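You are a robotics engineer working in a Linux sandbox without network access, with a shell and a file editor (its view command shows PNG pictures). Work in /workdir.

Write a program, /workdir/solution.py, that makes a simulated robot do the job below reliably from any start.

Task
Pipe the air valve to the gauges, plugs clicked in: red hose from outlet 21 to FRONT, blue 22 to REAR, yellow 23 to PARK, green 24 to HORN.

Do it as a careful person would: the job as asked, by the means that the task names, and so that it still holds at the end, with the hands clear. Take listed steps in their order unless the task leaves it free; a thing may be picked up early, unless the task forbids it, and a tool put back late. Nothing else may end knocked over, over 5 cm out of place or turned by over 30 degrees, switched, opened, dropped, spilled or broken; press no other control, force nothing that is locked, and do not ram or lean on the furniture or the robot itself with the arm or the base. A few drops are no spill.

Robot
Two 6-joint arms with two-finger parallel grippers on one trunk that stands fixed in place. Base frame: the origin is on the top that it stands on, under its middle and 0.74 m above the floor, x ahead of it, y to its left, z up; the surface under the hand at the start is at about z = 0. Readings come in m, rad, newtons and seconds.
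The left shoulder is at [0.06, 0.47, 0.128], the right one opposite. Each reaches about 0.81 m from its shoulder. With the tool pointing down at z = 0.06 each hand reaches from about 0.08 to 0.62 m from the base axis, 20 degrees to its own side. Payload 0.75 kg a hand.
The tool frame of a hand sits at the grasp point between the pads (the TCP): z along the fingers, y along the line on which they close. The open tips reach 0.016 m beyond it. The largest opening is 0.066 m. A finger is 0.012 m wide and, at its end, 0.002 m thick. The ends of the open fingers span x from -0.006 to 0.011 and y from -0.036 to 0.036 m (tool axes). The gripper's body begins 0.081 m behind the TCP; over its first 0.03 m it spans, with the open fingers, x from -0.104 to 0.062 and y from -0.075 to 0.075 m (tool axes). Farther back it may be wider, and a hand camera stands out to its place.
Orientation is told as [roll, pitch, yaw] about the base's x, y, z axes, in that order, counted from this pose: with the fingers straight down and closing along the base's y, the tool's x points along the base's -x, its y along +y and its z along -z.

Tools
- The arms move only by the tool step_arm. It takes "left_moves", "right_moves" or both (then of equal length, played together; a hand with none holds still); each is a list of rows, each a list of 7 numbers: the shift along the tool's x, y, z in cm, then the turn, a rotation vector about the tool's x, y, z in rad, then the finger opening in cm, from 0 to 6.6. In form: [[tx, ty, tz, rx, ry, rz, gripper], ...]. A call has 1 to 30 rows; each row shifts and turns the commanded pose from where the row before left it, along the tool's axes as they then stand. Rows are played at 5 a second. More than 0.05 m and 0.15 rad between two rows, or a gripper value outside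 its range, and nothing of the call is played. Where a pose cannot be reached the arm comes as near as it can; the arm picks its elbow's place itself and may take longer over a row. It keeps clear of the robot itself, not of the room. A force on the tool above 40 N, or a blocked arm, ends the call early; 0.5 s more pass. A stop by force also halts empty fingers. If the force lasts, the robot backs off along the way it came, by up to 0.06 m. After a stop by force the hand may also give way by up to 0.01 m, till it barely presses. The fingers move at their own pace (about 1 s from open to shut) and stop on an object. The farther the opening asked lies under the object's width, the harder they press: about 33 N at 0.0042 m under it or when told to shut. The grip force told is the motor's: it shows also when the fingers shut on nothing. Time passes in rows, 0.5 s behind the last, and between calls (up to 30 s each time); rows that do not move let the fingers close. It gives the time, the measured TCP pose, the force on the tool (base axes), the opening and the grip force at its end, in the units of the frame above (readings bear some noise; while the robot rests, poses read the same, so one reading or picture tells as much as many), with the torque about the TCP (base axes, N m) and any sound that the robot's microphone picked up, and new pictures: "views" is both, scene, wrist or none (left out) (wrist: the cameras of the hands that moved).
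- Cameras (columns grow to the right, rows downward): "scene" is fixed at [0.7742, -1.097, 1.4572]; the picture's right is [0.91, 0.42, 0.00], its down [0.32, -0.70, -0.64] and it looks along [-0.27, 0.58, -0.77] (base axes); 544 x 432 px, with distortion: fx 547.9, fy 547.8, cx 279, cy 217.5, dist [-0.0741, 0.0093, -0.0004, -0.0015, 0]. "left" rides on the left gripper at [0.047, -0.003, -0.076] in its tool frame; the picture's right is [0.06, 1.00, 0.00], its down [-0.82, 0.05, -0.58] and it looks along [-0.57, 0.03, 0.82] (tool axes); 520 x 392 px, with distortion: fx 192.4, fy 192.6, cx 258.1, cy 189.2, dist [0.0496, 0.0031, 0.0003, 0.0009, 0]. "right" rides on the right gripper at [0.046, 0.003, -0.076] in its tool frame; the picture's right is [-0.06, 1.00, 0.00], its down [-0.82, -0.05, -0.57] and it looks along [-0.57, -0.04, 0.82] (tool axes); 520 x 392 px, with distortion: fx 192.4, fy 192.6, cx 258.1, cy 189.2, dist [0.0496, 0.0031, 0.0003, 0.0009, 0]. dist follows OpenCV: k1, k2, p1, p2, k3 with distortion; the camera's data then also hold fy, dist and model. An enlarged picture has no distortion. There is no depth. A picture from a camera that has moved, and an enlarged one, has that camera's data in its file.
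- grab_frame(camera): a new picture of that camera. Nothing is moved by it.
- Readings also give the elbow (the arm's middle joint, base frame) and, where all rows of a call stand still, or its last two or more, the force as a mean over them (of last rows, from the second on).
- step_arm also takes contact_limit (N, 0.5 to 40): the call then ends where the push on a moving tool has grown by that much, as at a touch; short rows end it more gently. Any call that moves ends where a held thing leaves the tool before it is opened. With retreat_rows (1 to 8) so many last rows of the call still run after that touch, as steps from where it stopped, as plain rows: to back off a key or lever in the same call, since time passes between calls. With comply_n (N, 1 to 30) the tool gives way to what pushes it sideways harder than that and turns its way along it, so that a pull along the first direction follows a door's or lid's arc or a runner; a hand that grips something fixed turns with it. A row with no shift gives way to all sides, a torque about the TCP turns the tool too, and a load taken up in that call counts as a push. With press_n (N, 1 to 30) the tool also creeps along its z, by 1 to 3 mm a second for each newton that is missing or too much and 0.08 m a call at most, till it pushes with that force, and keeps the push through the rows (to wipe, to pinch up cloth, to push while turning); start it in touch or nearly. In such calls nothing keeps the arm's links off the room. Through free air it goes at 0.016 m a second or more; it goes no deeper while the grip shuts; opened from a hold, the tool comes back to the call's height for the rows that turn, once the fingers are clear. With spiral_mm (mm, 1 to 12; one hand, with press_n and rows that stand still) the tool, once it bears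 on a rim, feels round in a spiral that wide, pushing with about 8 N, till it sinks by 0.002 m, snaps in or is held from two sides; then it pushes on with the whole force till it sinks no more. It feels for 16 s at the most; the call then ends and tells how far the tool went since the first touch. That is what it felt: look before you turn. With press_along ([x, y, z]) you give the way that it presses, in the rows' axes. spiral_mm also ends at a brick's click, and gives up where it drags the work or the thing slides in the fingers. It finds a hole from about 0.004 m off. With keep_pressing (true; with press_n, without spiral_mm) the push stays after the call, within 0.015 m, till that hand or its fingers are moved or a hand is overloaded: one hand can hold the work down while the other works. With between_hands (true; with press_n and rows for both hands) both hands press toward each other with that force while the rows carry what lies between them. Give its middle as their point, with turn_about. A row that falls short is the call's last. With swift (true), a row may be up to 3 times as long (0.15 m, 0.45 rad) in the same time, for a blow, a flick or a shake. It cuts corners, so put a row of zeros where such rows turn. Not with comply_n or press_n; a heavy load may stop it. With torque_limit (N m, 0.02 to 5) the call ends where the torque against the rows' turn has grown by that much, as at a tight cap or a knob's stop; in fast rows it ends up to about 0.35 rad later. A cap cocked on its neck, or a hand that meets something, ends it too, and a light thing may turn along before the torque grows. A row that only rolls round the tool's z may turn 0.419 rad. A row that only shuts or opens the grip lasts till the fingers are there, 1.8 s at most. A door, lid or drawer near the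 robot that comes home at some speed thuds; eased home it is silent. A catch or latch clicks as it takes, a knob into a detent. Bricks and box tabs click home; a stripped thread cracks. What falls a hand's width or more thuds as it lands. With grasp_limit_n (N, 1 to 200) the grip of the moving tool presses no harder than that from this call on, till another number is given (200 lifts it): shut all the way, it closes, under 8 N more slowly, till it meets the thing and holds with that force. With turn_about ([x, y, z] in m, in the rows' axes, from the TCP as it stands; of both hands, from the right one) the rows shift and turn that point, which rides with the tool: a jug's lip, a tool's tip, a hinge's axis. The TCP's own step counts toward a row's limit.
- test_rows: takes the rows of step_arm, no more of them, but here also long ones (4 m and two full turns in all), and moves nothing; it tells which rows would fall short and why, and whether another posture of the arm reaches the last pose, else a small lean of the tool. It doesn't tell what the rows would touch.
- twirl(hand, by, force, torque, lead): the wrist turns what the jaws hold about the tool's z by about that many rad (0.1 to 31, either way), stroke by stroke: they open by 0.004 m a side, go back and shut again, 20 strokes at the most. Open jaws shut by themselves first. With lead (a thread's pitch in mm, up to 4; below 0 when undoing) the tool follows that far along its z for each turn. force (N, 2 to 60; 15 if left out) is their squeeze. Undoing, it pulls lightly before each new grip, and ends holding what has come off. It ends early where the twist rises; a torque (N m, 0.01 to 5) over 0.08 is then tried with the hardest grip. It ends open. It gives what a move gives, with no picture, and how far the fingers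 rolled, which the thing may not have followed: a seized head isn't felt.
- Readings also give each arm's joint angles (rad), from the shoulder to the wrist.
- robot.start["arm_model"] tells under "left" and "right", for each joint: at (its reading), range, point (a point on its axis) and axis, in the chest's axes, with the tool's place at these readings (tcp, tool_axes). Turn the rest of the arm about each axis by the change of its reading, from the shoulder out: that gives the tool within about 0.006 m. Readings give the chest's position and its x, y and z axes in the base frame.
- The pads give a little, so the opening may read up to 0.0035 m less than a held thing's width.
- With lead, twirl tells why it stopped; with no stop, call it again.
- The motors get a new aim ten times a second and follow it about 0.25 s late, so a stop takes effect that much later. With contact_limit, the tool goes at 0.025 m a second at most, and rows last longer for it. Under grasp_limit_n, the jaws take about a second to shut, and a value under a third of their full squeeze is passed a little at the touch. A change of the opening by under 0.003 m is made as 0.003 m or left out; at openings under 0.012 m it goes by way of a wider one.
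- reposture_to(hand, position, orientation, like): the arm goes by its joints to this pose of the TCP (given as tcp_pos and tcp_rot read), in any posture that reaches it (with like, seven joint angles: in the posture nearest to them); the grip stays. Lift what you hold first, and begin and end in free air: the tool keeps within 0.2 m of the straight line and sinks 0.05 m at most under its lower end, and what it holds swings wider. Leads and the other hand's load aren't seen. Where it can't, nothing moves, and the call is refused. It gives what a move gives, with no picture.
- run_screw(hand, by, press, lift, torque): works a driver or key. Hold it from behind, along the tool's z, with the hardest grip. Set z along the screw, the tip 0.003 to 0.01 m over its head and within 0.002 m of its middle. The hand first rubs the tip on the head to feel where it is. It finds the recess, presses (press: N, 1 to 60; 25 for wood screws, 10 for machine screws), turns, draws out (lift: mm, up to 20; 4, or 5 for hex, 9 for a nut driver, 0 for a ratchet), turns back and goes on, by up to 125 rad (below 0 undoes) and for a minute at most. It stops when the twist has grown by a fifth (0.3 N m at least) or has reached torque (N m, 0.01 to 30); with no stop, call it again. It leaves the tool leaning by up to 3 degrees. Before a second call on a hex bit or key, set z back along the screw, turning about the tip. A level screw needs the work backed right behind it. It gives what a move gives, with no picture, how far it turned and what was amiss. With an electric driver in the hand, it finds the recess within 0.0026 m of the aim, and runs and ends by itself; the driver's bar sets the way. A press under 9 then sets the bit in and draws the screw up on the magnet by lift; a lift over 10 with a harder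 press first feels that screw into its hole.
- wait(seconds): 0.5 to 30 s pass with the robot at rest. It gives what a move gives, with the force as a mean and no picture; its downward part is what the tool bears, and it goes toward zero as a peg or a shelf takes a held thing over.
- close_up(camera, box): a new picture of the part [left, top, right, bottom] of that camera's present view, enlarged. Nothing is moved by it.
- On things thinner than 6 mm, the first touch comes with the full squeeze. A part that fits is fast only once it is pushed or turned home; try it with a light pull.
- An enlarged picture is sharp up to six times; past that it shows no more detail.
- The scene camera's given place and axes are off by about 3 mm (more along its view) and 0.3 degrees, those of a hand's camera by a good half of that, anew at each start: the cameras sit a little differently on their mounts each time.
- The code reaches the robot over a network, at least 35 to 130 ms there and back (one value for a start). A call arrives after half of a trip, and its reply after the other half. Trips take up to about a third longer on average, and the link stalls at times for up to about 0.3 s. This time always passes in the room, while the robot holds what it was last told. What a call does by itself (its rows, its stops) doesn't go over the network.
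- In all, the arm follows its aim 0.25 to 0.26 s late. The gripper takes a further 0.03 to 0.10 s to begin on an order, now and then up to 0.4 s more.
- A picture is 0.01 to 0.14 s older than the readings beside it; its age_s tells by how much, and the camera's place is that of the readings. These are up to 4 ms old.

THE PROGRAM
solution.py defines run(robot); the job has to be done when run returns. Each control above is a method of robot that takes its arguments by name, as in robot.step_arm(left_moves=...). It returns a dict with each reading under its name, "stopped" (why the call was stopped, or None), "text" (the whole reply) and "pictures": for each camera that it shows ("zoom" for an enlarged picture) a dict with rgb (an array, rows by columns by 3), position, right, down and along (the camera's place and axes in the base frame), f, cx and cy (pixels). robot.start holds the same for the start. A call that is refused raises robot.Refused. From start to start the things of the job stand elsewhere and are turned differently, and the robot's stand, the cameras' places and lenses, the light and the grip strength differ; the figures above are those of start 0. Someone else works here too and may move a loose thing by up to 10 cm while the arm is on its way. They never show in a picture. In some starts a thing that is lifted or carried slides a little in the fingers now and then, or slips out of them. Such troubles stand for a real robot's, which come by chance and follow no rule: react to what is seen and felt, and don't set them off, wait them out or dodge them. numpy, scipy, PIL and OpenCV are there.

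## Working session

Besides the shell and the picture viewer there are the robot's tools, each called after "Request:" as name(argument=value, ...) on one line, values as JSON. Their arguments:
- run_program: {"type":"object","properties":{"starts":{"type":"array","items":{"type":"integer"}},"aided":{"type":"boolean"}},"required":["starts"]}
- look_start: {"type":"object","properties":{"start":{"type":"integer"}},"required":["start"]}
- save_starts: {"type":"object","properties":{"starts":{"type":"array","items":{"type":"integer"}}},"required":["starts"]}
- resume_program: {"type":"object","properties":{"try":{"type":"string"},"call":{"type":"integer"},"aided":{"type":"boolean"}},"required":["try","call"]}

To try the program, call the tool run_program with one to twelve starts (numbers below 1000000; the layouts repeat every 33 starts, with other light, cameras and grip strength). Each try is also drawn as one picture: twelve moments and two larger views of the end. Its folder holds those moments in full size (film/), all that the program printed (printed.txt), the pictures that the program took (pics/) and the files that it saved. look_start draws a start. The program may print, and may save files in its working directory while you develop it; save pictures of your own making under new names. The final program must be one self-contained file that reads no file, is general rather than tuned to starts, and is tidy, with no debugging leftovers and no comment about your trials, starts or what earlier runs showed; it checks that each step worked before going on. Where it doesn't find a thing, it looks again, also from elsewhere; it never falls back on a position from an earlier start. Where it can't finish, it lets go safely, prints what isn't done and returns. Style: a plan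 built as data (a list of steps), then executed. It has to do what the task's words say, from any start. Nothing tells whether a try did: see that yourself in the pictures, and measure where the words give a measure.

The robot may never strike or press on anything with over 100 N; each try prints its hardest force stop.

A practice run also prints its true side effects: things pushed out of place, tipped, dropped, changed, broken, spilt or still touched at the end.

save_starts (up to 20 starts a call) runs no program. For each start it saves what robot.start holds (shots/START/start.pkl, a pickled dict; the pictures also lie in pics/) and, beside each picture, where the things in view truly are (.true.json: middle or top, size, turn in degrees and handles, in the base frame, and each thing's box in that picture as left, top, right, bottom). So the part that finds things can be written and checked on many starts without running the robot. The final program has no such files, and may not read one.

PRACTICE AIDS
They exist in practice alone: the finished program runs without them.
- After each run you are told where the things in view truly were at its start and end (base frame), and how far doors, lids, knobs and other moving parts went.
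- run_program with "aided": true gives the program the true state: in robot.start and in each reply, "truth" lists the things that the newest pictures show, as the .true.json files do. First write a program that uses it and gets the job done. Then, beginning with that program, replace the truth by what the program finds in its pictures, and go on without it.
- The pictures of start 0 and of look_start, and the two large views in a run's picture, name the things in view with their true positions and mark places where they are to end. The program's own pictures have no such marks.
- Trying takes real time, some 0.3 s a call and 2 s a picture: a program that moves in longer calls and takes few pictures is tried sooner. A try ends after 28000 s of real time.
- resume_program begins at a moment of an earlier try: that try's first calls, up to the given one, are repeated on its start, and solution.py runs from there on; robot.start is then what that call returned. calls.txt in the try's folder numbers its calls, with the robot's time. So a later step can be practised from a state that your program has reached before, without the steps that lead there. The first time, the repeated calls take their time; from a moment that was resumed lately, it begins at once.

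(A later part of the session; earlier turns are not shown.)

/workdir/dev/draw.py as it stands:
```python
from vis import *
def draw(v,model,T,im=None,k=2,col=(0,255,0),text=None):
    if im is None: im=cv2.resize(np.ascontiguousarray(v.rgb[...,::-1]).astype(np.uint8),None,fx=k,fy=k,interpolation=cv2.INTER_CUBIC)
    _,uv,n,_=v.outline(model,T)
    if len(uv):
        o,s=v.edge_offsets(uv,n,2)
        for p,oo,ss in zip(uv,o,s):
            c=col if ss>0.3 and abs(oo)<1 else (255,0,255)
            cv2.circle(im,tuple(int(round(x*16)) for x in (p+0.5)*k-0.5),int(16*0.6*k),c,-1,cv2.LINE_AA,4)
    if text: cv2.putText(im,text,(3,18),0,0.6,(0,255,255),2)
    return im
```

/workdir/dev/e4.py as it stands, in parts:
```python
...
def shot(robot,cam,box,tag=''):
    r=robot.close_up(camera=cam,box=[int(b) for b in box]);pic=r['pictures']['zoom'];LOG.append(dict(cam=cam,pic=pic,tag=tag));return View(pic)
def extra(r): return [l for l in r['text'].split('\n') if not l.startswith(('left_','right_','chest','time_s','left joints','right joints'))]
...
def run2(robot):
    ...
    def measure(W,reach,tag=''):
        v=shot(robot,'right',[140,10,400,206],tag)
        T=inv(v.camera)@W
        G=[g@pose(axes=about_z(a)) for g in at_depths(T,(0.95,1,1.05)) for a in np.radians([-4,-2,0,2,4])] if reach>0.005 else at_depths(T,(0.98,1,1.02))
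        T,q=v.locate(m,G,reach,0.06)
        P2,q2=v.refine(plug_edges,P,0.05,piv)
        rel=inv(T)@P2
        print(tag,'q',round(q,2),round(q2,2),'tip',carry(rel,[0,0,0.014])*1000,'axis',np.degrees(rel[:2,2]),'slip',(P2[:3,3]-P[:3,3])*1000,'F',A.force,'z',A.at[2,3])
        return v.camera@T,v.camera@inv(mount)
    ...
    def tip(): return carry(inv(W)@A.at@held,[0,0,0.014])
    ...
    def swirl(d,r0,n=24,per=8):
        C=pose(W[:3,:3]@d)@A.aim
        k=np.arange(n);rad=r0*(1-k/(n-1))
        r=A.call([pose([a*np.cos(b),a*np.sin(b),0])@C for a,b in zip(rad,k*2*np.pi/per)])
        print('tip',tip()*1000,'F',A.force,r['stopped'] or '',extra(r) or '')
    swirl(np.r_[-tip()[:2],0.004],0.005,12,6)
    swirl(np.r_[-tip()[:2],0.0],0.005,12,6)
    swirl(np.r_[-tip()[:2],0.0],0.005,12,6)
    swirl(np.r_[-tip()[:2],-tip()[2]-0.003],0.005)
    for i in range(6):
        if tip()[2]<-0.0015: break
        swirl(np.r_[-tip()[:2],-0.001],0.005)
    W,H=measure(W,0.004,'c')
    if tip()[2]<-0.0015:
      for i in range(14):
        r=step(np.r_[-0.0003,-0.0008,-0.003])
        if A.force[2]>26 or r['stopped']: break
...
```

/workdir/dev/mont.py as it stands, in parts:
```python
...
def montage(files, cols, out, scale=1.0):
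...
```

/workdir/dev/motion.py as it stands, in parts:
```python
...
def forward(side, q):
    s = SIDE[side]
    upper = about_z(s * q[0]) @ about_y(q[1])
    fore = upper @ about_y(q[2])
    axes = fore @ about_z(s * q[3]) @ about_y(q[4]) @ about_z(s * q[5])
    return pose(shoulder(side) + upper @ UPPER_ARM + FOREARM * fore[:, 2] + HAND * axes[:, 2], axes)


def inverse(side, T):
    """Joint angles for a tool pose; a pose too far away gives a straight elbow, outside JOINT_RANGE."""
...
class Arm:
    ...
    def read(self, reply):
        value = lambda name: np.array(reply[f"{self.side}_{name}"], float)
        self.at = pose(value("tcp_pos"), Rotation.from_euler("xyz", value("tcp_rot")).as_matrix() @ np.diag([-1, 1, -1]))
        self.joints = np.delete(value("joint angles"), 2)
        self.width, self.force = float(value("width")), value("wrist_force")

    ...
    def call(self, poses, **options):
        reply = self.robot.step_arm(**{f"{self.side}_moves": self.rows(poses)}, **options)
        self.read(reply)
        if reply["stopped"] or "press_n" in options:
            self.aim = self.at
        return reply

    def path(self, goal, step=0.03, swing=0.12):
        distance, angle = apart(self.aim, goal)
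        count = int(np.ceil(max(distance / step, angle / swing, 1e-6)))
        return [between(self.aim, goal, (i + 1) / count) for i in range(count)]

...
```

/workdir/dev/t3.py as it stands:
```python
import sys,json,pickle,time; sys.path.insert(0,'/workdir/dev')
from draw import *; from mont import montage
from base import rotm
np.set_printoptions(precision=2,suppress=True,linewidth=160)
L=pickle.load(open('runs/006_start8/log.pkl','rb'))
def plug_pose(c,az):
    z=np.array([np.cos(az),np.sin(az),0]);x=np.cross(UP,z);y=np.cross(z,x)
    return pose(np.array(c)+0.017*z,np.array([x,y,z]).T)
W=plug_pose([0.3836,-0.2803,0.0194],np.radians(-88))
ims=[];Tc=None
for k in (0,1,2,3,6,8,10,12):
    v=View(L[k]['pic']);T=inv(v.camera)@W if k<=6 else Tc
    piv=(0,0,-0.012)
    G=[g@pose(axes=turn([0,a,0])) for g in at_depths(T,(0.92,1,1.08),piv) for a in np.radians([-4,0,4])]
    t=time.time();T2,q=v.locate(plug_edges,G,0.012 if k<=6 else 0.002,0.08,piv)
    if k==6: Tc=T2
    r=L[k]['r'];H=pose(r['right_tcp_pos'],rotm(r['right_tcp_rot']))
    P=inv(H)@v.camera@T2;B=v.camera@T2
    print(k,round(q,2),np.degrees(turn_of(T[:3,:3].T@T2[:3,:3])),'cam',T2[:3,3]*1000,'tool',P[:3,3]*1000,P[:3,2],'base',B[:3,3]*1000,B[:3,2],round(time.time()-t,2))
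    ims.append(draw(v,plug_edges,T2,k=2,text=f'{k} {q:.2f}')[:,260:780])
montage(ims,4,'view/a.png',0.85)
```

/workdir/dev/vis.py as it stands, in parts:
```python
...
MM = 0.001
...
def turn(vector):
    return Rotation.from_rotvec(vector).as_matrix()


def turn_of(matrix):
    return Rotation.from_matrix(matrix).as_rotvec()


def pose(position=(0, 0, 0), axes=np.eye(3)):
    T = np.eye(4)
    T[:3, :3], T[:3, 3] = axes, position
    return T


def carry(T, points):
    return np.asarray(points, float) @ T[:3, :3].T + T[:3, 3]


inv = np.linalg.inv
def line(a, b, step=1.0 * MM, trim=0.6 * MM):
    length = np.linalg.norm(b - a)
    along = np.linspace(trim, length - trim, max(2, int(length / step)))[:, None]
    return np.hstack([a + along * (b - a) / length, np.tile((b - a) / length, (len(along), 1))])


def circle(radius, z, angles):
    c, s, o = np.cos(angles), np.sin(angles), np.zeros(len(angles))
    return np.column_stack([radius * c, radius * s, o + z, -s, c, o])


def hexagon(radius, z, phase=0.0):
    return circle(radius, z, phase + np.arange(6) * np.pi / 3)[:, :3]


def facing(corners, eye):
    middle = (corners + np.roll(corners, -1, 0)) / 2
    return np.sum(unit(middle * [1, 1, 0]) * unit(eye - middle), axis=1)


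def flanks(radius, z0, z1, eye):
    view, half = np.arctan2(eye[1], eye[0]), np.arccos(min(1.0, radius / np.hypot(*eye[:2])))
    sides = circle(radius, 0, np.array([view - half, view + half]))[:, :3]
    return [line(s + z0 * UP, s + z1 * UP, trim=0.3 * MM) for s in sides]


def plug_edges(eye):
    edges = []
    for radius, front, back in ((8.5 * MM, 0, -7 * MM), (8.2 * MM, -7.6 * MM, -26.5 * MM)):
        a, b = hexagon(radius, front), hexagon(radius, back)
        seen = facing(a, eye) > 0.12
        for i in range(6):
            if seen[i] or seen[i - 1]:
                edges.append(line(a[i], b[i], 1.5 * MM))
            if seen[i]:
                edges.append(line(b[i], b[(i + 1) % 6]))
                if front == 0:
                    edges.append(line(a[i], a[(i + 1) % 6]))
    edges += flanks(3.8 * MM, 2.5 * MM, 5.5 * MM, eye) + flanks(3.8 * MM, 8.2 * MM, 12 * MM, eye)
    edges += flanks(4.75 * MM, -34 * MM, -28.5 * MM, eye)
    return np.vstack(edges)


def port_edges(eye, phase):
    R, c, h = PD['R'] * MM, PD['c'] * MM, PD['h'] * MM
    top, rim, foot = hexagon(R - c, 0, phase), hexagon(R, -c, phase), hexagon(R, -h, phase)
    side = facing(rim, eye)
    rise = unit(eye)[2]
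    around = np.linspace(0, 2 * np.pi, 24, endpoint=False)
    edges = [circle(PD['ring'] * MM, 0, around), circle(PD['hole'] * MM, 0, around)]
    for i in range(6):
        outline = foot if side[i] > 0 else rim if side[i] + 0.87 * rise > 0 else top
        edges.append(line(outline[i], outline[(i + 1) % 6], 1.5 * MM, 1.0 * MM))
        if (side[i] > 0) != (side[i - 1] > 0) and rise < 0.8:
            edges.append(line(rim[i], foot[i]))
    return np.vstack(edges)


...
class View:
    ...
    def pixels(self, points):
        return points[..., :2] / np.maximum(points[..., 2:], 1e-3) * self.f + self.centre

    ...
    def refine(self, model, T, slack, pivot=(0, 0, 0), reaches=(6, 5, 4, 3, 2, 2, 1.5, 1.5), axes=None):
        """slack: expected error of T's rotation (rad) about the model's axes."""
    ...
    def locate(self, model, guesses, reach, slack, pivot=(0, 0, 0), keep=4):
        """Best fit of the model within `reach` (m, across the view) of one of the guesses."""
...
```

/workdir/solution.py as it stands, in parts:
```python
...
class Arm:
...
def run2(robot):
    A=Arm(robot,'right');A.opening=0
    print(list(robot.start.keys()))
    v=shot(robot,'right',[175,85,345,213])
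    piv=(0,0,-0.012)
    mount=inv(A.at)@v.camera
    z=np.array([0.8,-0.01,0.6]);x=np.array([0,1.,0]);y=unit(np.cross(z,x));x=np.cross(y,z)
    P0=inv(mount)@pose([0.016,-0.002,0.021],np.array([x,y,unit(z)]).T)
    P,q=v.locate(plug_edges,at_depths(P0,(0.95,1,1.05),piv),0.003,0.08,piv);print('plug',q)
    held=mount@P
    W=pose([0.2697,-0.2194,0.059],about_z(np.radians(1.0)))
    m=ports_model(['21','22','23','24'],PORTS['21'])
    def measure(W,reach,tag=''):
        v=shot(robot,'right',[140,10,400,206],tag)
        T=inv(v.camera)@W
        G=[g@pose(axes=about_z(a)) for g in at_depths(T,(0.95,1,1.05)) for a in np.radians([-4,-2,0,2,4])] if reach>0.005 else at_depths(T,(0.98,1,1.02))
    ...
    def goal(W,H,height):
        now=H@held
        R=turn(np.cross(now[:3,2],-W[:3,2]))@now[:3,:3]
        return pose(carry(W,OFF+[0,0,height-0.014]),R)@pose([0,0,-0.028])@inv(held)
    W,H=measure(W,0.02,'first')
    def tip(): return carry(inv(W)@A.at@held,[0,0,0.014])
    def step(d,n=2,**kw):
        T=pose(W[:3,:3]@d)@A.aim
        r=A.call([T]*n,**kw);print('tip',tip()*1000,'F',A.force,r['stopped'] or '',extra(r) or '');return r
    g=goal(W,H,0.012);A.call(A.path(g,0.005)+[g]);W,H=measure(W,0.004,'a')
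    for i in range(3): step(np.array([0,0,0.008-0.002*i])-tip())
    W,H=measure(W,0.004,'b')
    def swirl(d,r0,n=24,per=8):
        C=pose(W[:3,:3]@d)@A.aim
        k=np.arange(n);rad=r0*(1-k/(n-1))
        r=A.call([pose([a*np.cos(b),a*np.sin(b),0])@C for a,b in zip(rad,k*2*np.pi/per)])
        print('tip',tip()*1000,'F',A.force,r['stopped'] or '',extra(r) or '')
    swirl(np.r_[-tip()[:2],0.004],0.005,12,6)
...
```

View /workdir/view/a.png

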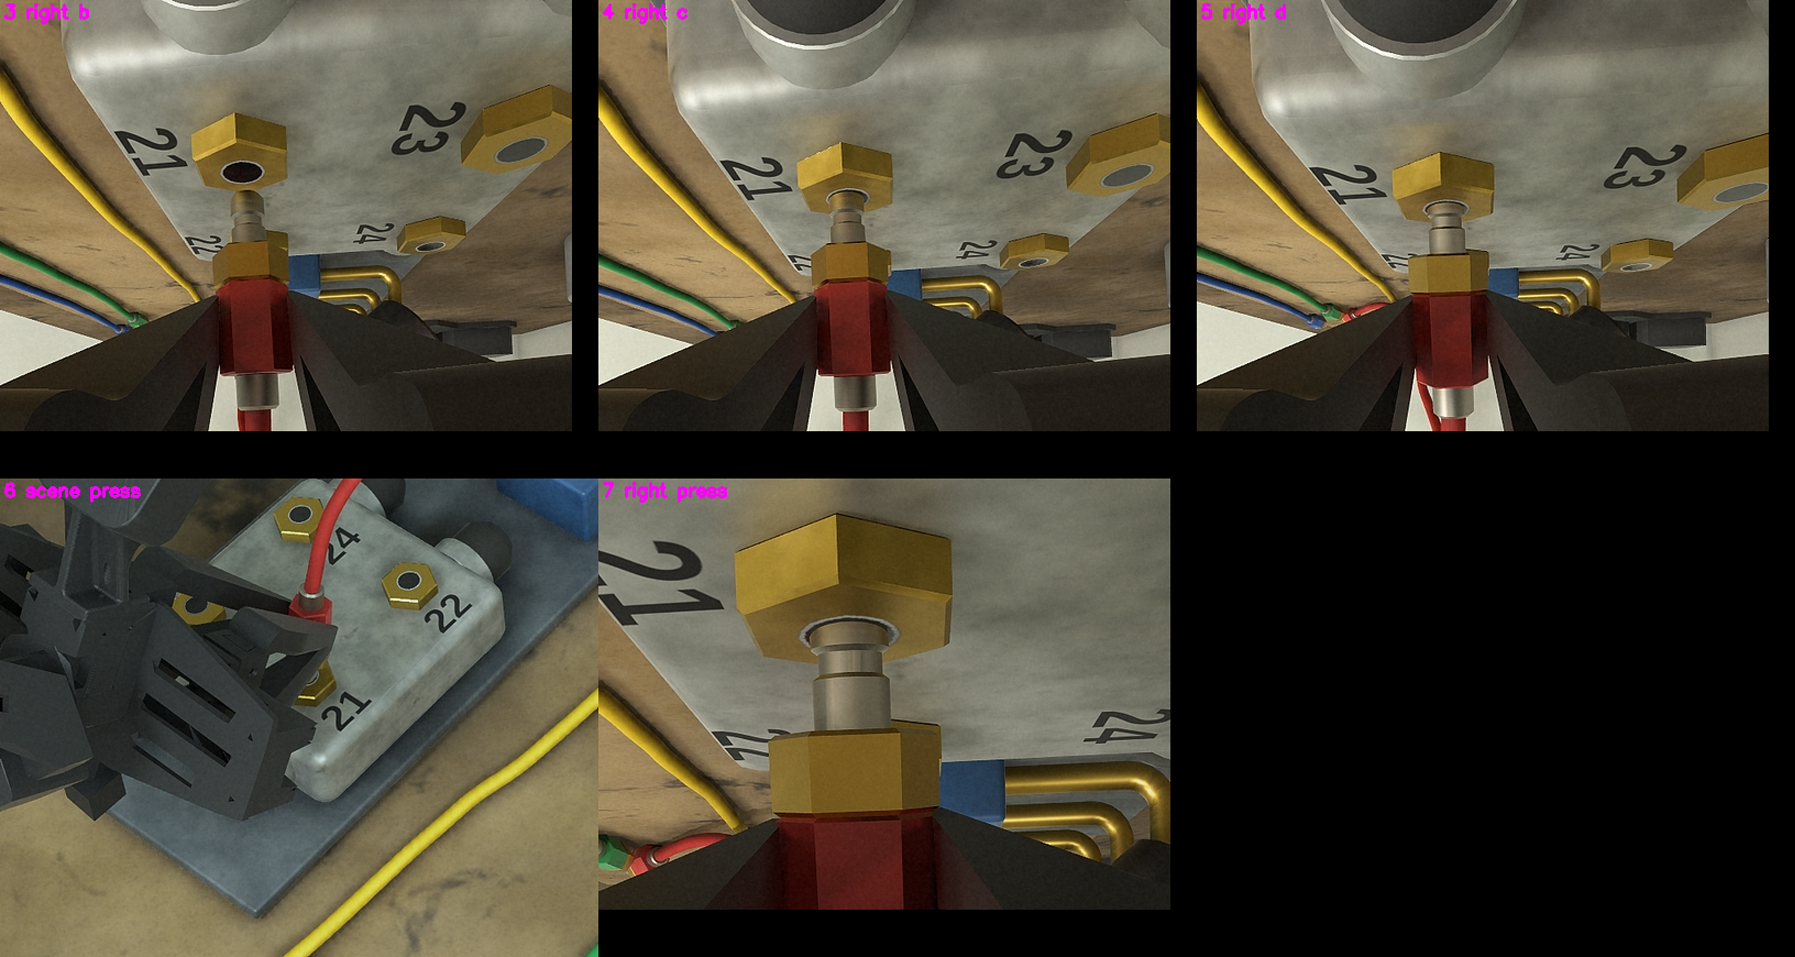

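```bash
cd /workdir; cat >> dev/motion.py <<'EOF'


JOINT_STIFFNESS = np.array([55.0, 230.0, 220.0, 50.0, 100.0, 20.0])


def loaded(side, T, point, force):
    """The pose to command so that the soft joints leave the tool at T while its `point` pushes with `force`."""
    q = inverse(side, T)
    lever = np.array([carry(forward(side, q + d), point) - carry(T, point) for d in 1e-5 * np.eye(6)]) / 1e-5
    return forward(side, q + lever @ force / JOINT_STIFFNESS)
EOF
python - <<'EOF'
s=open('dev/e4.py').read()
a=s.index("    swirl(np.r_[-tip()[:2],-tip()[2]-0.003],0.005)")
s=s[:a]+'''    W,H=measure(W,0.004,'hover')
    sag=A.aim@inv(A.at);G0=A.at.copy();G0=pose(W[:3,:3]@np.r_[-tip()[:2],-tip()[2]])@G0
    nose=carry(held,[0,0,0.014]);down=-W[:3,2]
    def push(f,depth,trim,r0=0,n=2):
        C=pose(W[:3,:3]@trim)@sag@loaded('right',pose(down*depth)@G0,nose,down*f)
        k=np.arange(n);rad=r0*(1-k/(n-1))
        r=A.call([pose([a*np.cos(b),a*np.sin(b),0])@C for a,b in zip(rad,k*2*np.pi/8)])
        print(f,'tip',tip()*1000,'rot',np.degrees(turn_of(A.at[:3,:3]@G0[:3,:3].T)),'F',A.force,r['stopped'] or '',extra(r) or '');return r
    trim=np.zeros(3)
    for i in range(6):
        push(3,0,trim,0.004,20)
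        if tip()[2]<-0.0012: break
        trim[:2]-=tip()[:2]*0.7
    W,H=measure(W,0.004,'c')
    if tip()[2]<-0.0012:
      for f in range(6,31,2):
        r=push(f,-tip()[2],trim);trim[:2]-=tip()[:2]*0.5
        if f%6==0: measure(W,0.004,'p')
        if r['stopped'] or extra(r): break
    W,H=measure(W,0.004,'d')
    shot(robot,'scene',[150,240,250,320],'press')
    shot(robot,'right',[200,75,320,165],'press')
'''
s=s.replace("P2,q2=v.refine(plug_edges,P,0.05,piv)","P2,q2=v.locate(plug_edges,[P@pose(piv,turn([a,0,0]))@pose(-np.array(piv)) for a in np.radians([-15,-8,0,8,15])],0.004,0.15,piv)")
open('dev/e5.py','w').write(s)
EOF
cat dev/vis.py dev/motion.py dev/e5.py > solution.py
```

```text
(no output)
```

Request:
resume_program(try="006_start8", call=23)

```text
start 8: the program ran to its end; ended at 59 s after 35 calls; force stops 0; side effects: air red hose a is still touched; picture: runs/013_start8/film.png
truly, at the start (base frame, m): red air hose middle [0.378, -0.034, 0.016]; red hose plug middle [0.383, -0.287, 0.019], turned -88.0 degrees; red hose plug middle [0.375, 0.22, 0.019], turned -87.0 degrees; blue air hose middle [0.458, -0.033, 0.016]; blue hose plug middle [0.463, -0.286, 0.019], turned -88.0 degrees; blue hose plug middle [0.455, 0.221, 0.019], turned -88.0 degrees; yellow air hose middle [0.339, -0.098, 0.016]; yellow hose plug middle [0.344, -0.352, 0.019], turned -88.0 degrees; yellow hose plug middle [0.336, 0.155, 0.019], turned -88.0 degrees; green air hose middle [0.419, -0.097, 0.016]; green hose plug middle [0.424, -0.351, 0.019], turned -88.0 degrees; green hose plug middle [0.416, 0.156, 0.019], turned -88.0 degrees; air valve test rig middle [0.233, -0.068, 0.058], turned 91.0 degrees; air valve job board middle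 [0.321, -0.067, 0.006], turned 91.0 degrees
truly, at the end (base frame, m): red air hose middle [0.299, -0.033, 0.09]; red hose plug middle [0.268, -0.216, 0.076], turned 90.0 degrees; red hose plug middle [0.367, 0.188, 0.019], turned -113.0 degrees; blue air hose middle [0.458, -0.033, 0.016]; blue hose plug middle [0.463, -0.286, 0.019], turned -87.0 degrees; blue hose plug middle [0.455, 0.221, 0.019], turned -88.0 degrees; yellow air hose middle [0.338, -0.096, 0.016]; yellow hose plug middle [0.34, -0.35, 0.019], turned -87.0 degrees; yellow hose plug middle [0.324, 0.157, 0.019], turned -86.0 degrees; green air hose middle [0.419, -0.097, 0.016]; green hose plug middle [0.424, -0.35, 0.019], turned -88.0 degrees; green hose plug middle [0.416, 0.156, 0.019], turned -88.0 degrees; air valve test rig middle [0.233, -0.068, 0.058], turned 91.0 degrees; air valve job board middle [0.321, -0.066, 0.006], turned 91.0 degrees
l']
plug 0.8297935618890432
first q 0.78 0.85 tip [ 2.09 -6.33 26.13] axis [-2.29 -1.38] slip [-0.04 -0.01  0.03] F [ 3.  -0.2 -0.5] z 0.1224
a q 0.72 0.86 tip [ 1.06  0.09 14.83] axis [0.49 0.25] slip [-0.    0.03 -0.03] F [ 0.3 -0.9  0.8] z 0.1109
tip [0.33 0.91 8.68] F [2.  0.1 0.2]  
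tip [-1.06  0.67  5.65] F [ 0.  -0.7  2.1]  
tip [-1.12  0.53  3.94] F [1.7 0.3 0.3]  
b q 0.63 0.81 tip [-0.57  0.5   3.84] axis [0.49 0.12] slip [ 0.01  0.02 -0.09] F [1.7 0.3 0.3] z 0.0997
tip [-1.93 -1.51  3.32] F [ 0.   1.9 -1.5]  
tip [0.9  0.25 4.24] F [-1.2 -0.1  0. ]  
tip [-0.55 -0.16  3.99] F [1.1 0.7 0.8]  
hover q 0.63 0.81 tip [-0.64 -0.06  3.87] axis [-0.32  0.18] slip [ 0.03  0.05 -0.17] F [1.1 0.7 0.8] z 0.0997
3 tip [-0.32 -2.1  -2.19] rot [-0.68 -0.14  0.15] F [ 0.3 -2.5  1.5]  
c q 0.65 0.85 tip [-0.05 -2.2  -1.99] axis [-0.13 -0.54] slip [ 0.07  0.06 -0.2 ] F [ 0.3 -2.5  1.5] z 0.0937
6 tip [-0.36 -1.91 -2.21] rot [-0.55 -0.38  0.12] F [-1.7 -1.1  3.1]  
p q 0.64 0.84 tip [-0.07 -2.23 -2.32] axis [ 0.02 -0.76] slip [ 0.08  0.02 -0.19] F [-1.7 -1.1  3.1] z 0.0934
8 tip [-0.58 -1.8  -3.41] rot [-0.56 -0.27  0.08] F [-2.2 -3.9  7.7]  
10 tip [ 0.   -1.03 -4.3 ] rot [-0.28 -0.08 -0.03] F [-3.7 -5.9 11. ]  
12 tip [-0.17 -0.82 -6.41] rot [-0.3   0.23 -0.2 ] F [-2.2 -4.2 12.5]  
p q 0.61 0.79 tip [-0.15 -2.31 -6.25] axis [-1.18 -2.45] slip [ 0.21  0.16 -0.96] F [-2.2 -4.2 12.5] z 0.0892
14 tip [-0.16 -0.7  -6.71] rot [-0.29  0.16 -0.  ] F [-4.3 -6.9 18.1]  
16 tip [-0.1  -0.49 -6.9 ] rot [-0.29  0.06  0.09] F [-5.5 -8.1 19.5]  
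18 tip [-0.22 -0.2  -7.07] rot [-0.17 -0.08  0.2 ] F [ -6.4 -11.1  21.4]  
p q 0.6 0.79 tip [-0.16 -2.4  -6.82] axis [-1.07 -3.63] slip [ 0.26  0.31 -1.44] F [ -6.4 -11.1  21.4] z 0.0885
20 tip [-0.2  -0.11 -7.07] rot [-0.17 -0.08  0.08] F [-5.4 -9.9 25.7]  
22 tip [-0.25 -0.1  -7.08] rot [-0.17 -0.01  0.11] F [-5.8 -9.3 25.7]  
24 tip [-0.33  0.02 -7.72] rot [-0.41  0.29 -0.28] F [-4.8 -8.4 27.3]  
p q 0.6 0.77 tip [-0.17 -2.6  -6.81] axis [-1.09 -3.75] slip [ 0.2   0.88 -1.65] F [-4.8 -8.4 27.3] z 0.0879
26 tip [-0.25  0.02 -7.71] rot [-0.41  0.16 -0.17] F [-5.1 -7.8 30.3]  
28 tip [-0.24  0.03 -7.81] rot [-0.41  0.12 -0.1 ] F [-5.5 -6.8 28.9]  
30 tip [-0.24  0.03 -7.81] rot [-0.41  0.12 -0.05] F [-3.4 -4.4 29.8]  
p q 0.59 0.77 tip [-0.2  -2.59 -6.94] axis [-1.12 -4.06] slip [ 0.25  0.89 -1.63] F [-3.4 -4.4 29.8] z 0.0878
d q 0.59 0.77 tip [-0.21 -2.64 -6.94] axis [-1.13 -4.15] slip [ 0.26  0.88 -1.64] F [-3.4 -4.4 29.8] z 0.0878
```

```bash
cd /workdir; python - <<'EOF'
s=open('dev/vis.py').read()
a=s.index('def plug_edges');b=s.index('def port_edges')
s=s[:a]+'''GD = dict(R=8.66, r=8.36, a=7.1, b=27.0, nose=3.87, fer=4.85, tip=14.0)


def plug_edges(eye):
    edges = []
    for radius, front, back in ((GD['R'] * MM, 0, -GD['a'] * MM), (GD['r'] * MM, -7.6 * MM, -GD['b'] * MM)):
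        a, b = hexagon(radius, front), hexagon(radius, back)
        seen = facing(a, eye) > 0.12
        for i in range(6):
            if seen[i] or seen[i - 1]:
                edges.append(line(a[i], b[i], 1.5 * MM))
            if seen[i]:
                edges.append(line(b[i], b[(i + 1) % 6]))
                if front == 0:
                    edges.append(line(a[i], a[(i + 1) % 6]))
    edges += flanks(GD['nose'] * MM, 2.5 * MM, 5.5 * MM, eye) + flanks(GD['nose'] * MM, 8.2 * MM, 12 * MM, eye)
    edges += flanks(GD['fer'] * MM, -34 * MM, -28.5 * MM, eye)
    return np.vstack(edges)


'''+s[b:]
open('dev/vis.py','w').write(s)
s=open('dev/t3.py').read()
s=s.replace("ims=[];Tc=None","ims=[];Tc=None;fits=[]").replace("    if k==6: Tc=T2","    fits.append((v,T2))\n    if k==6: Tc=T2")
s+='''
for it in range(4):
    for key in ('r','a','b','nose','fer'):
        v0=GD[key];sc=[];ds=np.arange(-0.3,0.31,0.05)
        for d in ds:
            GD[key]=v0+d;sc.append(np.mean([v.refine(plug_edges,T,0.08,piv,reaches=(1.5,))[1] for v,T in fits]))
        GD[key]=float(round(v0+ds[np.argmax(sc)],2))
    fits=[(v,v.refine(plug_edges,T,0.08,piv,reaches=(2,1.5,1.5))[0]) for v,T in fits]
    print(GD,max(sc))
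ims=[]
for v,T in fits[2:6]:
    im=draw(v,plug_edges,T,k=6)
    for z in (12,13,14,15):
        u=(v.pixels(carry(T,circle(0.0025,z*MM,np.arange(0,6.3,0.2))[:,:3]))+0.5)*6-0.5
        for p in u: cv2.circle(im,tuple(p.astype(int)),1,(0,0,255) if z%2 else (255,0,0),-1)
    ims.append(cv2.getRectSubPix(im,(440,600),tuple(map(float,v.pixels(carry(T,[0,0,0.006]))*6))))
montage(ims,4,'view/a.png')
'''
open('dev/t3.py','w').write(s)
EOF
python dev/t3.py
```

```text
0 0.85 [-0.34  1.24 -0.94] cam [  3.58 -22.16 162.61] tool [-28.91   1.62  69.99] [ 0.8  -0.02  0.6 ] base [ 384.23 -297.76   19.22] [ 0.06 -1.    0.01] 0.15
1 0.94 [-0.27  1.27 -0.92] cam [  1.79 -30.4  133.98] tool [-6.04  1.59 51.37] [ 0.8  -0.02  0.6 ] base [ 384.83 -297.48   17.87] [ 0.06 -1.    0.  ] 0.17
2 0.95 [-0.32  1.32 -0.89] cam [  1.73 -32.11 123.27] tool [ 1.71  1.72 43.4 ] [ 0.8  -0.02  0.6 ] base [ 385.01 -297.73   18.17] [ 0.06 -1.    0.01] 0.18
3 0.95 [-0.29  1.34 -0.89] cam [ -1.06 -32.08  98.41] tool [16.06 -0.33 23.  ] [ 0.8  -0.02  0.6 ] base [ 385.58 -297.55   17.76] [ 0.06 -1.    0.  ] 0.2
6 0.88 [-0.41  0.72 -0.79] cam [ -2.78 -31.07  99.14] tool [15.06 -1.92 22.89] [ 0.8  -0.01  0.6 ] base [ 386.22 -297.47   17.92] [ 0.05 -1.    0.01] 0.21
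8 0.87 [-0.27 -0.05 -0.08] cam [ -2.76 -31.12  99.15] tool [15.33 -2.1  23.11] [ 0.8  -0.01  0.6 ] base [ 384.14 -298.36  129.84] [ 0.04 -1.    0.03] 0.17
10 0.84 [-0.64 -0.12  0.01] cam [ -2.76 -31.13  99.02] tool [14.91 -2.07 23.19] [ 0.8  -0.01  0.59] base [ 319.37 -210.38  162.23] [ 0.   -0.04 -1.  ] 0.15
12 0.81 [-0.7  -0.15 -0.04] cam [ -2.74 -31.11  99.04] tool [15.61 -1.99 22.93] [ 0.81 -0.01  0.59] base [ 272.64 -220.82   96.21] [ 0.   -0.04 -1.  ] 0.15
{'R': 8.66, 'r': 8.36, 'a': 7.0, 'b': 27.0, 'nose': 3.87, 'fer': 4.85, 'tip': 14.0} 0.8919425883208063
{'R': 8.66, 'r': 8.36, 'a': 7.05, 'b': 27.0, 'nose': 3.87, 'fer': 4.8, 'tip': 14.0} 0.8916775190748032
{'R': 8.66, 'r': 8.36, 'a': 7.0, 'b': 27.0, 'nose': 3.87, 'fer': 4.8, 'tip': 14.0} 0.8917586691923285
{'R': 8.66, 'r': 8.36, 'a': 7.05, 'b': 27.05, 'nose': 3.87, 'fer': 4.85, 'tip': 14.0} 0.8927189793680139
```

View /workdir/view/a.png

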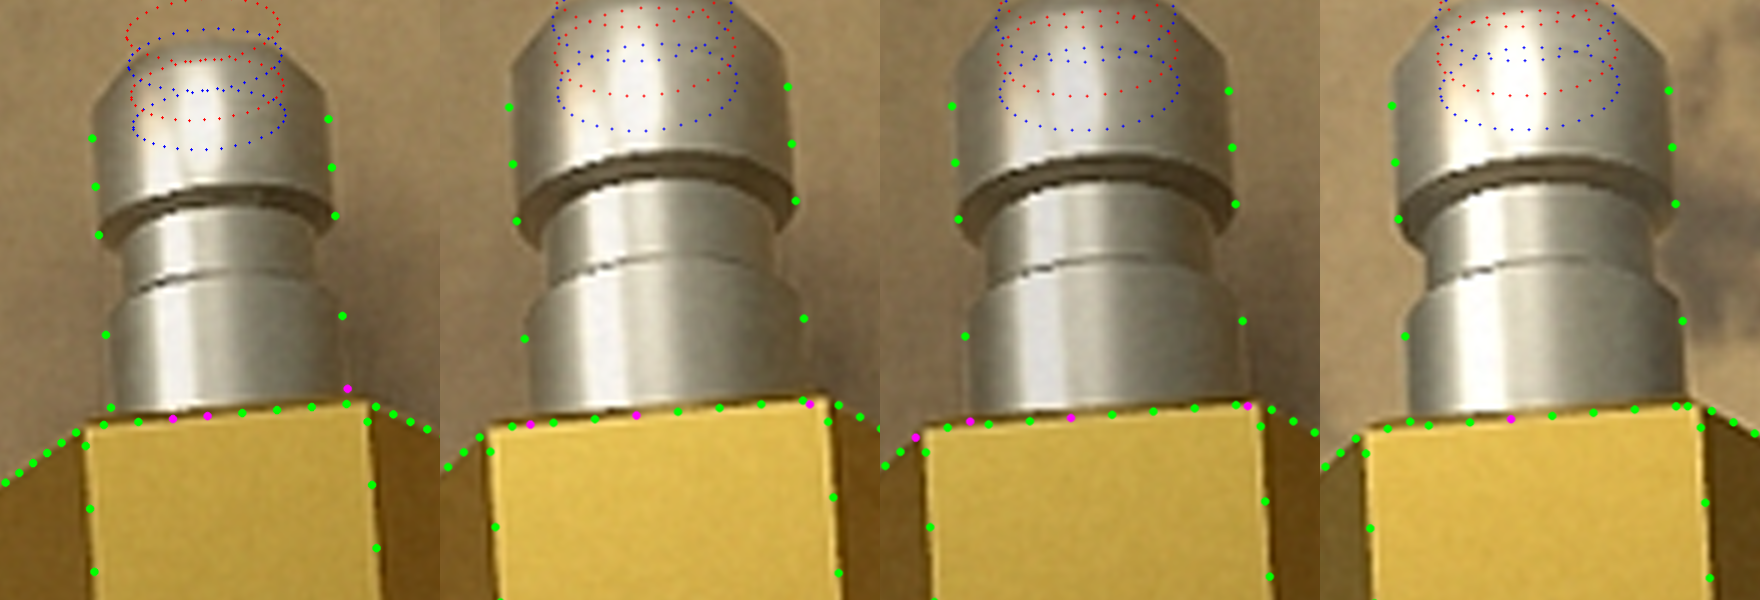

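```bash
cd /workdir; sed -i 's/a=7.1, b=27.0/a=7.0, b=27.0/' dev/vis.py; sed -i 's/0\.014\]/0.0133]/g; s/height-0.014/height-0.0133/; s/pose(\[0,0,-0.028\])/pose([0,0,-0.0266])/; s/r=push(f,-tip()\[2\],trim);trim\[:2\]-=tip()\[:2\]\*0.5/r=push(f,-tip()[2],trim)/; s/pose(\[0.016,-0.002,0.021\]/pose([0.015,-0.002,0.023]/; s/if f%6==0: measure/if f%4==0: measure/' dev/e5.py; grep -n "0.0133\|0.0266" dev/e5.py | cut -c1-150; cat dev/vis.py dev/motion.py dev/e5.py > solution.py
```

```text
31:        print(tag,'q',round(q,2),round(q2,2),'tip',carry(rel,[0,0,0.0133])*1000,'axis',np.degrees(rel[:2,2]),'slip',(P2[:3,3]-P[:3,3])*1000,'F',A.f
36:        return pose(carry(W,OFF+[0,0,height-0.0133]),R)@pose([0,0,-0.0266])@inv(held)
38:    def tip(): return carry(inv(W)@A.at@held,[0,0,0.0133])
55:    nose=carry(held,[0,0,0.0133]);down=-W[:3,2]
```

Request:
resume_program(try="006_start8", call=23)

```text
start 8: the program ran to its end; ended at 60 s after 36 calls; force stops 0; side effects: air red hose a is still touched; picture: runs/014_start8/film.png
truly, at the start (base frame, m): red air hose middle [0.378, -0.034, 0.016]; red hose plug middle [0.383, -0.287, 0.019], turned -88.0 degrees; red hose plug middle [0.375, 0.22, 0.019], turned -87.0 degrees; blue air hose middle [0.458, -0.033, 0.016]; blue hose plug middle [0.463, -0.286, 0.019], turned -88.0 degrees; blue hose plug middle [0.455, 0.221, 0.019], turned -88.0 degrees; yellow air hose middle [0.339, -0.098, 0.016]; yellow hose plug middle [0.344, -0.352, 0.019], turned -88.0 degrees; yellow hose plug middle [0.336, 0.155, 0.019], turned -88.0 degrees; green air hose middle [0.419, -0.097, 0.016]; green hose plug middle [0.424, -0.351, 0.019], turned -88.0 degrees; green hose plug middle [0.416, 0.156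, 0.019], turned -88.0 degrees; air valve test rig middle [0.233, -0.068, 0.058], turned 91.0 degrees; air valve job board middle [0.321, -0.067, 0.006], turned 91.0 degrees
truly, at the end (base frame, m): red air hose middle [0.301, -0.039, 0.091]; red hose plug middle [0.268, -0.218, 0.074], turned 90.0 degrees; red hose plug middle [0.369, 0.183, 0.019], turned -112.0 degrees; blue air hose middle [0.458, -0.033, 0.016]; blue hose plug middle [0.463, -0.286, 0.019], turned -88.0 degrees; blue hose plug middle [0.455, 0.221, 0.019], turned -88.0 degrees; yellow air hose middle [0.339, -0.099, 0.016]; yellow hose plug middle [0.344, -0.352, 0.019], turned -86.0 degrees; yellow hose plug middle [0.332, 0.155, 0.019], turned -89.0 degrees; green air hose middle [0.419, -0.097, 0.016]; green hose plug middle [0.424, -0.351, 0.019], turned -88.0 degrees; green hose plug middle [0.416, 0.156, 0.019], turned -87.0 degrees; air valve test rig middle [0.233, -0.068, 0.058], turned 91.0 degrees; air valve job board middle [0.321, -0.067, 0.006], turned 91.0 degrees
0.04  0.05 -0.2 ] F [ 3.  -0.2 -0.5] z 0.1224
a q 0.73 0.86 tip [ 1.04  0.71 14.83] axis [0.38 0.26] slip [-0.02 -0.03  0.04] F [ 0.3 -0.9  0.8] z 0.1107
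tip [-0.13  0.34  8.32] F [2.  0.1 0.2]  
tip [-0.35  0.58  5.43] F [ 0.1 -0.5  1.7]  
tip [-0.44  0.77  4.03] F [-0.1 -0.6  0.6]  
b q 0.63 0.82 tip [0.09 0.14 3.98] axis [ 0.39 -0.17] slip [-0.01  0.01 -0.28] F [-0.1 -0.6  0.6] z 0.0996
tip [-2.43 -1.18  4.54] F [ 0.   0.4 -1.9]  
tip [ 0.88 -0.45  5.33] F [-0.2 -0.7  0.1]  
tip [-0.88 -0.14  4.89] F [ 0.1  0.7 -1.4]  
hover q 0.64 0.82 tip [-0.83 -0.16  4.9 ] axis [-0.07  0.17] slip [0.01 0.01 0.  ] F [ 0.1  0.7 -1.4] z 0.1004
3 tip [-0.66 -0.96 -1.3 ] rot [-0.19  0.26  0.08] F [ 0.4  0.2 -0.7]  
c q 0.68 0.85 tip [-0.59 -0.63 -1.47] axis [-0.36  0.16] slip [0.02 0.   0.09] F [ 0.4  0.2 -0.7] z 0.0942
6 tip [ 0.11 -0.77 -1.78] rot [-0.28 -0.08  0.02] F [-0.1  1.5  2.1]  
8 tip [-0.17 -0.52 -2.48] rot [-0.39 -0.16  0.1 ] F [-1.   2.1  4.3]  
p q 0.65 0.84 tip [ 0.07 -0.35 -2.48] axis [0.18 0.7 ] slip [0.05 0.08 0.03] F [-1.   2.1  4.3] z 0.0932
10 tip [-0.19 -0.56 -2.99] rot [-0.45 -0.16  0.1 ] F [-0.7  1.9  5.7]  
12 tip [-0.04 -0.65 -4.1 ] rot [-0.45 -0.16  0.1 ] F [-0.4 -0.2  9.2]  
p q 0.65 0.82 tip [ 0.08 -0.26 -3.99] axis [0.11 0.38] slip [0.05 0.05 0.11] F [-0.4 -0.2  9.2] z 0.0916
14 tip [-0.5  -0.72 -6.22] rot [-0.59  0.24 -0.03] F [1.6 4.2 7.5]  
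16 tip [-0.37 -0.3  -7.12] rot [-0.58  0.14  0.12] F [ 0.   0.7 13.1]  
p q 0.62 0.82 tip [ 0.02 -0.52 -7.31] axis [-0.31 -0.88] slip [ 0.06 -0.09  0.16] F [ 0.   0.7 13.1] z 0.0886
18 tip [-0.42 -0.19 -7.49] rot [-0.46 -0.03  0.4 ] F [-0.9  0.2 14.3]  
20 tip [-0.21 -0.47 -7.89] rot [-0.4  -0.02  0.17] F [-0.8 -1.8 18.8]  
p q 0.62 0.79 tip [ 0.05 -0.32 -7.82] axis [-0.11  0.09] slip [0.07 0.   0.16] F [-0.8 -1.8 18.8] z 0.0878
22 tip [-0.26 -0.39 -8.07] rot [-0.28 -0.08  0.08] F [-0.9  0.6 20.6]  
24 tip [-0.26 -0.47 -8.19] rot [-0.4  -0.09  0.08] F [-0.6  1.5 19.8]  
p q 0.62 0.8 tip [ 0.05 -0.41 -8.17] axis [-0.03 -0.36] slip [ 0.06 -0.06  0.2 ] F [-0.6  1.5 19.8] z 0.0875
26 tip [-0.36 -0.66 -8.89] rot [-0.4  -0.02  0.17] F [ 1.6  3.4 21.3]  
28 tip [-0.35 -0.77 -8.89] rot [-0.4   0.01 -0.07] F [ 0.4  4.9 22.8]  
p q 0.62 0.8 tip [ 0.05 -0.43 -8.6 ] axis [-0.22 -0.05] slip [0.09 0.01 0.17] F [ 0.4  4.9 22.8] z 0.0868
30 tip [-0.38 -0.76 -9.09] rot [-0.4   0.01  0.05] F [ 0.3  4.  24.5]  
d q 0.61 0.81 tip [ 0.02 -0.46 -8.84] axis [-0.31 -0.39] slip [ 0.1  -0.01  0.19] F [ 0.3  4.  24.5] z 0.0866
```

```bash
cd /workdir; tail -8 runs/014_start8/calls.txt; python - <<'EOF'
s=open('dev/e5.py').read()
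a=s.index("    g=goal(W,H,0.012)")
s=s[:a]+'''    G0=A.at.copy();nose=carry(held,[0,0,0.0133]);down=-W[:3,2]
    A.aim=loaded('right',G0,nose,down*30)
    def push(f):
        C=loaded('right',G0,nose,down*f)
        r=A.call([C,C])
        print(f,'tip',tip()*1000,'F',A.force,r['stopped'] or '',extra(r) or '');return r
    for f in range(32,50,2):
        r=push(f)
        measure(W,0.004,'p')
        if r['stopped'] or extra(r): break
    for f in (25,15,5,0,-5,-10):
        r=push(f)
    measure(W,0.004,'d')
    shot(robot,'scene',[150,240,250,320],'press')
    shot(robot,'right',[200,75,320,165],'press')
'''
s=s.replace("    print(list(robot.start.keys()))\n","")
open('dev/e6.py','w').write(s)
EOF
cat dev/vis.py dev/motion.py dev/e6.py > solution.py
```

```text
52 55.6 s close_up
53 56.8 s step_arm
54 57.8 s step_arm
55 57.8 s close_up
56 59.3 s step_arm
57 59.4 s close_up
58 59.7 s close_up
59 59.8 s close_up
```

Request:
resume_program(try="014_start8", call=56)

```text
start 8: the program ran to its end; ended at 73 s after 21 calls; force stops 0; side effects: air red hose a is still touched; picture: runs/015_start8/film.png
truly, at the start (base frame, m): red air hose middle [0.378, -0.034, 0.016]; red hose plug middle [0.383, -0.287, 0.019], turned -88.0 degrees; red hose plug middle [0.375, 0.22, 0.019], turned -87.0 degrees; blue air hose middle [0.458, -0.033, 0.016]; blue hose plug middle [0.463, -0.286, 0.019], turned -88.0 degrees; blue hose plug middle [0.455, 0.221, 0.019], turned -88.0 degrees; yellow air hose middle [0.339, -0.098, 0.016]; yellow hose plug middle [0.344, -0.352, 0.019], turned -88.0 degrees; yellow hose plug middle [0.336, 0.155, 0.019], turned -88.0 degrees; green air hose middle [0.419, -0.097, 0.016]; green hose plug middle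 [0.424, -0.351, 0.019], turned -88.0 degrees; green hose plug middle [0.416, 0.156, 0.019], turned -88.0 degrees; air valve test rig middle [0.233, -0.068, 0.058], turned 91.0 degrees; air valve job board middle [0.321, -0.067, 0.006], turned 91.0 degrees
truly, at the end (base frame, m): red air hose middle [0.302, -0.04, 0.089]; red hose plug middle [0.268, -0.218, 0.071], turned 90.0 degrees; red hose plug middle [0.369, 0.183, 0.019], turned -111.0 degrees; blue air hose middle [0.458, -0.033, 0.016]; blue hose plug middle [0.463, -0.286, 0.019], turned -88.0 degrees; blue hose plug middle [0.455, 0.221, 0.019], turned -87.0 degrees; yellow air hose middle [0.339, -0.099, 0.016]; yellow hose plug middle [0.344, -0.352, 0.019], turned -86.0 degrees; yellow hose plug middle [0.332, 0.155, 0.019], turned -89.0 degrees; green air hose middle [0.419, -0.097, 0.016]; green hose plug middle [0.424, -0.351, 0.019], turned -89.0 degrees; green hose plug middle [0.416, 0.156, 0.019], turned -87.0 degrees; air valve test rig middle [0.233, -0.068, 0.058], turned 91.0 degrees; air valve job board middle [0.321, -0.067, 0.006], turned 91.0 degrees
plug 0.8054170270103682
first q 0.52 0.81 tip [-0.61  0.69 -8.99] axis [0.08 0.34] slip [-0.   -0.03  0.06] F [ 2.   3.5 23.8] z 0.0866
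32 tip [-0.61  0.58 -9.15] F [ 0.4  3.5 26.6]  
p q 0.62 0.81 tip [ 0.06 -0.37 -8.87] axis [-0.16  0.13] slip [-0.01 -0.01  0.13] F [ 0.4  3.5 26.6] z 0.0864
34 tip [ -0.78  -0.26 -11.65] F [ 3.2  8.5 20.8]  
p q 0.56 0.78 tip [  0.1   -0.31 -11.18] axis [0.26 0.86] slip [-0.07  0.3   1.04] F [ 3.2  8.5 20.8] z 0.084
36 tip [ -0.8   -0.33 -12.06] F [ 4.5  9.6 24.9]  
p q 0.55 0.78 tip [  0.12  -0.34 -11.43] axis [0.24 1.08] slip [-0.08  0.36  1.05] F [ 4.5  9.6 24.9] z 0.0836
38 tip [ -0.92  -0.42 -12.16] F [ 3.9  8.1 25.8]  
p q 0.56 0.78 tip [  0.1   -0.35 -11.44] axis [0.31 1.41] slip [-0.07  0.42  1.03] F [ 3.9  8.1 25.8] z 0.0835
40 tip [ -0.97  -0.7  -12.76] F [ 5.6 11.5 24.6]  ['heard: snap']
p q 0.53 0.76 tip [  0.12   0.19 -11.94] axis [0.58 2.14] slip [-0.07  0.53  1.14] F [ 5.6 11.5 24.6] z 0.0829
25 tip [ -1.    -0.78 -12.89] F [ 3.4  6.8 14.5]  
15 tip [ -1.05  -0.7  -12.76] F [3.  3.4 6.5]  
5 tip [ -1.04  -0.63 -12.74] F [ 0.9  1.9 -3. ]  
0 tip [ -0.93  -0.64 -12.75] F [ 0.1  0.1 -6.3]  
-5 tip [ -0.99  -0.63 -12.65] F [  0.6   1.2 -12.6]  
-10 tip [ -1.01  -0.68 -12.66] F [  0.6   2.1 -17.7]  
d q 0.53 0.77 tip [  0.12  -0.02 -12.04] axis [0.31 1.63] slip [-0.06  0.48  1.03] F [  0.6   2.1 -17.7] z 0.083
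```

```bash
cd /workdir
python - <<'EOF'
s=open('dev/e6.py').read()
a=s.index("    for f in range(32,50,2):")
s=s[:a]+'''    for f in (25,15,8,3): push(f)
    measure(W,0.004,'unloaded')
    A.opening=2.3;A.call([A.aim]*3);measure(W,0.004,'open')
    shot(robot,'scene',[150,240,250,320],'open')
    G0=pose([0,0,0.024])@G0
    A.call(A.path(loaded('right',G0,nose,down*-2),0.005));print(tip()*1000)
    shot(robot,'right',[175,45,345,173],'up')
    A.opening=0;A.call([A.aim]*3);print('width',A.width)
    shot(robot,'right',[175,45,345,173],'closed')
    shot(robot,'scene',[150,240,250,320],'closed')
    nose=nose-0.013*held[:3,2]
    for f in range(6,52,3):
        r=push(f)
        if r['stopped'] or extra(r): break
    print('width',A.width)
    shot(robot,'right',[175,45,345,173],'pushed')
    shot(robot,'scene',[150,240,250,320],'press')
'''
open('dev/e7.py','w').write(s)
EOF
cat dev/vis.py dev/motion.py dev/e7.py > solution.py
```

```text
(no output)
```

Request:
resume_program(try="014_start8", call=56)

```text
start 8: the program ran to its end; ended at 85 s after 33 calls; force stops 1, the hardest at 45 N; side effects: air red hose a is still touched; picture: runs/016_start8/film.png
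truly, at the start (base frame, m): red air hose middle [0.378, -0.034, 0.016]; red hose plug middle [0.383, -0.287, 0.019], turned -88.0 degrees; red hose plug middle [0.375, 0.22, 0.019], turned -87.0 degrees; blue air hose middle [0.458, -0.033, 0.016]; blue hose plug middle [0.463, -0.286, 0.019], turned -88.0 degrees; blue hose plug middle [0.455, 0.221, 0.019], turned -88.0 degrees; yellow air hose middle [0.339, -0.098, 0.016]; yellow hose plug middle [0.344, -0.352, 0.019], turned -88.0 degrees; yellow hose plug middle [0.336, 0.155, 0.019], turned -88.0 degrees; green air hose middle [0.419, -0.097, 0.016]; green hose plug middle [0.424, -0.351, 0.019], turned -88.0 degrees; green hose plug middle [0.416, 0.156, 0.019], turned -88.0 degrees; air valve test rig middle [0.233, -0.068, 0.058], turned 91.0 degrees; air valve job board middle [0.321, -0.067, 0.006], turned 91.0 degrees
truly, at the end (base frame, m): red air hose middle [0.303, -0.041, 0.09]; red hose plug middle [0.267, -0.219, 0.073], turned 91.0 degrees; red hose plug middle [0.37, 0.183, 0.019], turned -110.0 degrees; blue air hose middle [0.458, -0.033, 0.016]; blue hose plug middle [0.463, -0.286, 0.019], turned -88.0 degrees; blue hose plug middle [0.455, 0.221, 0.019], turned -87.0 degrees; yellow air hose middle [0.339, -0.099, 0.016]; yellow hose plug middle [0.344, -0.352, 0.019], turned -86.0 degrees; yellow hose plug middle [0.332, 0.155, 0.019], turned -89.0 degrees; green air hose middle [0.419, -0.097, 0.016]; green hose plug middle [0.424, -0.351, 0.019], turned -86.0 degrees; green hose plug middle [0.416, 0.156, 0.019], turned -91.0 degrees; air valve test rig middle [0.233, -0.068, 0.058], turned 91.0 degrees; air valve job board middle [0.321, -0.067, 0.006], turned 91.0 degrees
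plug 0.8088238450840064
first q 0.56 0.82 tip [-0.38  0.11 -8.86] axis [ 0.02 -0.15] slip [-0.02 -0.05  0.06] F [ 2.   3.5 23.8] z 0.0866
25 tip [-0.36  0.06 -8.91] F [ 0.2  3.1 20.1]  
15 tip [-0.35  0.05 -8.81] F [ 0.4  3.7 10.1]  
8 tip [-0.37  0.06 -8.81] F [-0.2  3.2  4.3]  
3 tip [-0.42  0.08 -8.8 ] F [0.9 0.7 1.6]  
unloaded q 0.62 0.81 tip [ 0.04 -0.42 -8.85] axis [-0.22  0.06] slip [-0.02 -0.01  0.08] F [0.9 0.7 1.6] z 0.0866
open q 0.62 0.76 tip [-0.07 -1.73 -8.58] axis [-0.33 -1.31] slip [ 1.18 -0.18 -1.29] F [ 1.3  0.  -0.5] z 0.0871
[-0.88  0.91 15.11]
width 0.0083
6 tip [-0.22  0.62 16.17] F [-0.3  1.8  6.2]  
9 tip [-0.09  0.63 16.18] F [-0.1  0.9  7. ]  
12 tip [-0.05  0.53 16.07] F [-2.5  1.  12.6]  
15 tip [-0.03  0.52 16.07] F [ 0.   1.  13.4]  
18 tip [ 0.75  0.66 15.84] F [-0.1  0.7 16.5]  
21 tip [ 0.66  0.15 15.63] F [-0.2  1.5 19.4]  
24 tip [ 0.66 -0.05 15.83] F [ 0.7  2.4 22.5]  
27 tip [ 0.46 -0.48 15.4 ] F [ 0.1  4.2 22.2]  
30 tip [ 0.14 -0.87 13.36] F [-0.5  3.6 23.3]  
33 tip [ 0.17 -2.1  10.77] F [ 2.1  6.3 20.7]  
36 tip [ 0.11 -2.27 10.15] F [ 1.5  6.  25.9]  
39 tip [-0.02 -2.44  9.93] F [ 3.1  7.9 28.8]  
42 tip [-0.03 -2.44  9.84] F [ 4.5  8.6 30.9]  
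45 tip [-0.12 -2.55  9.62] F [ 2.8  6.9 35.7]  
48 tip [-0.12 -2.55  9.62] F [ 3.3  8.2 37.6]  
51 tip [ 0.06 -2.42  9.83] F [0.4 0.5 0.1] stopped in row 2 (right hand): the force on the tool passed its limit at 45 N (the readings are from after the stop); the commanded pose is now the measured one ['stops so far: 1, the hardest at 45 N', 'stopped in row 2 (right hand): the force on the tool passed its limit at 45 N (the readings are from after the stop); the commanded pose is now the measured one']
width 0.0083
```

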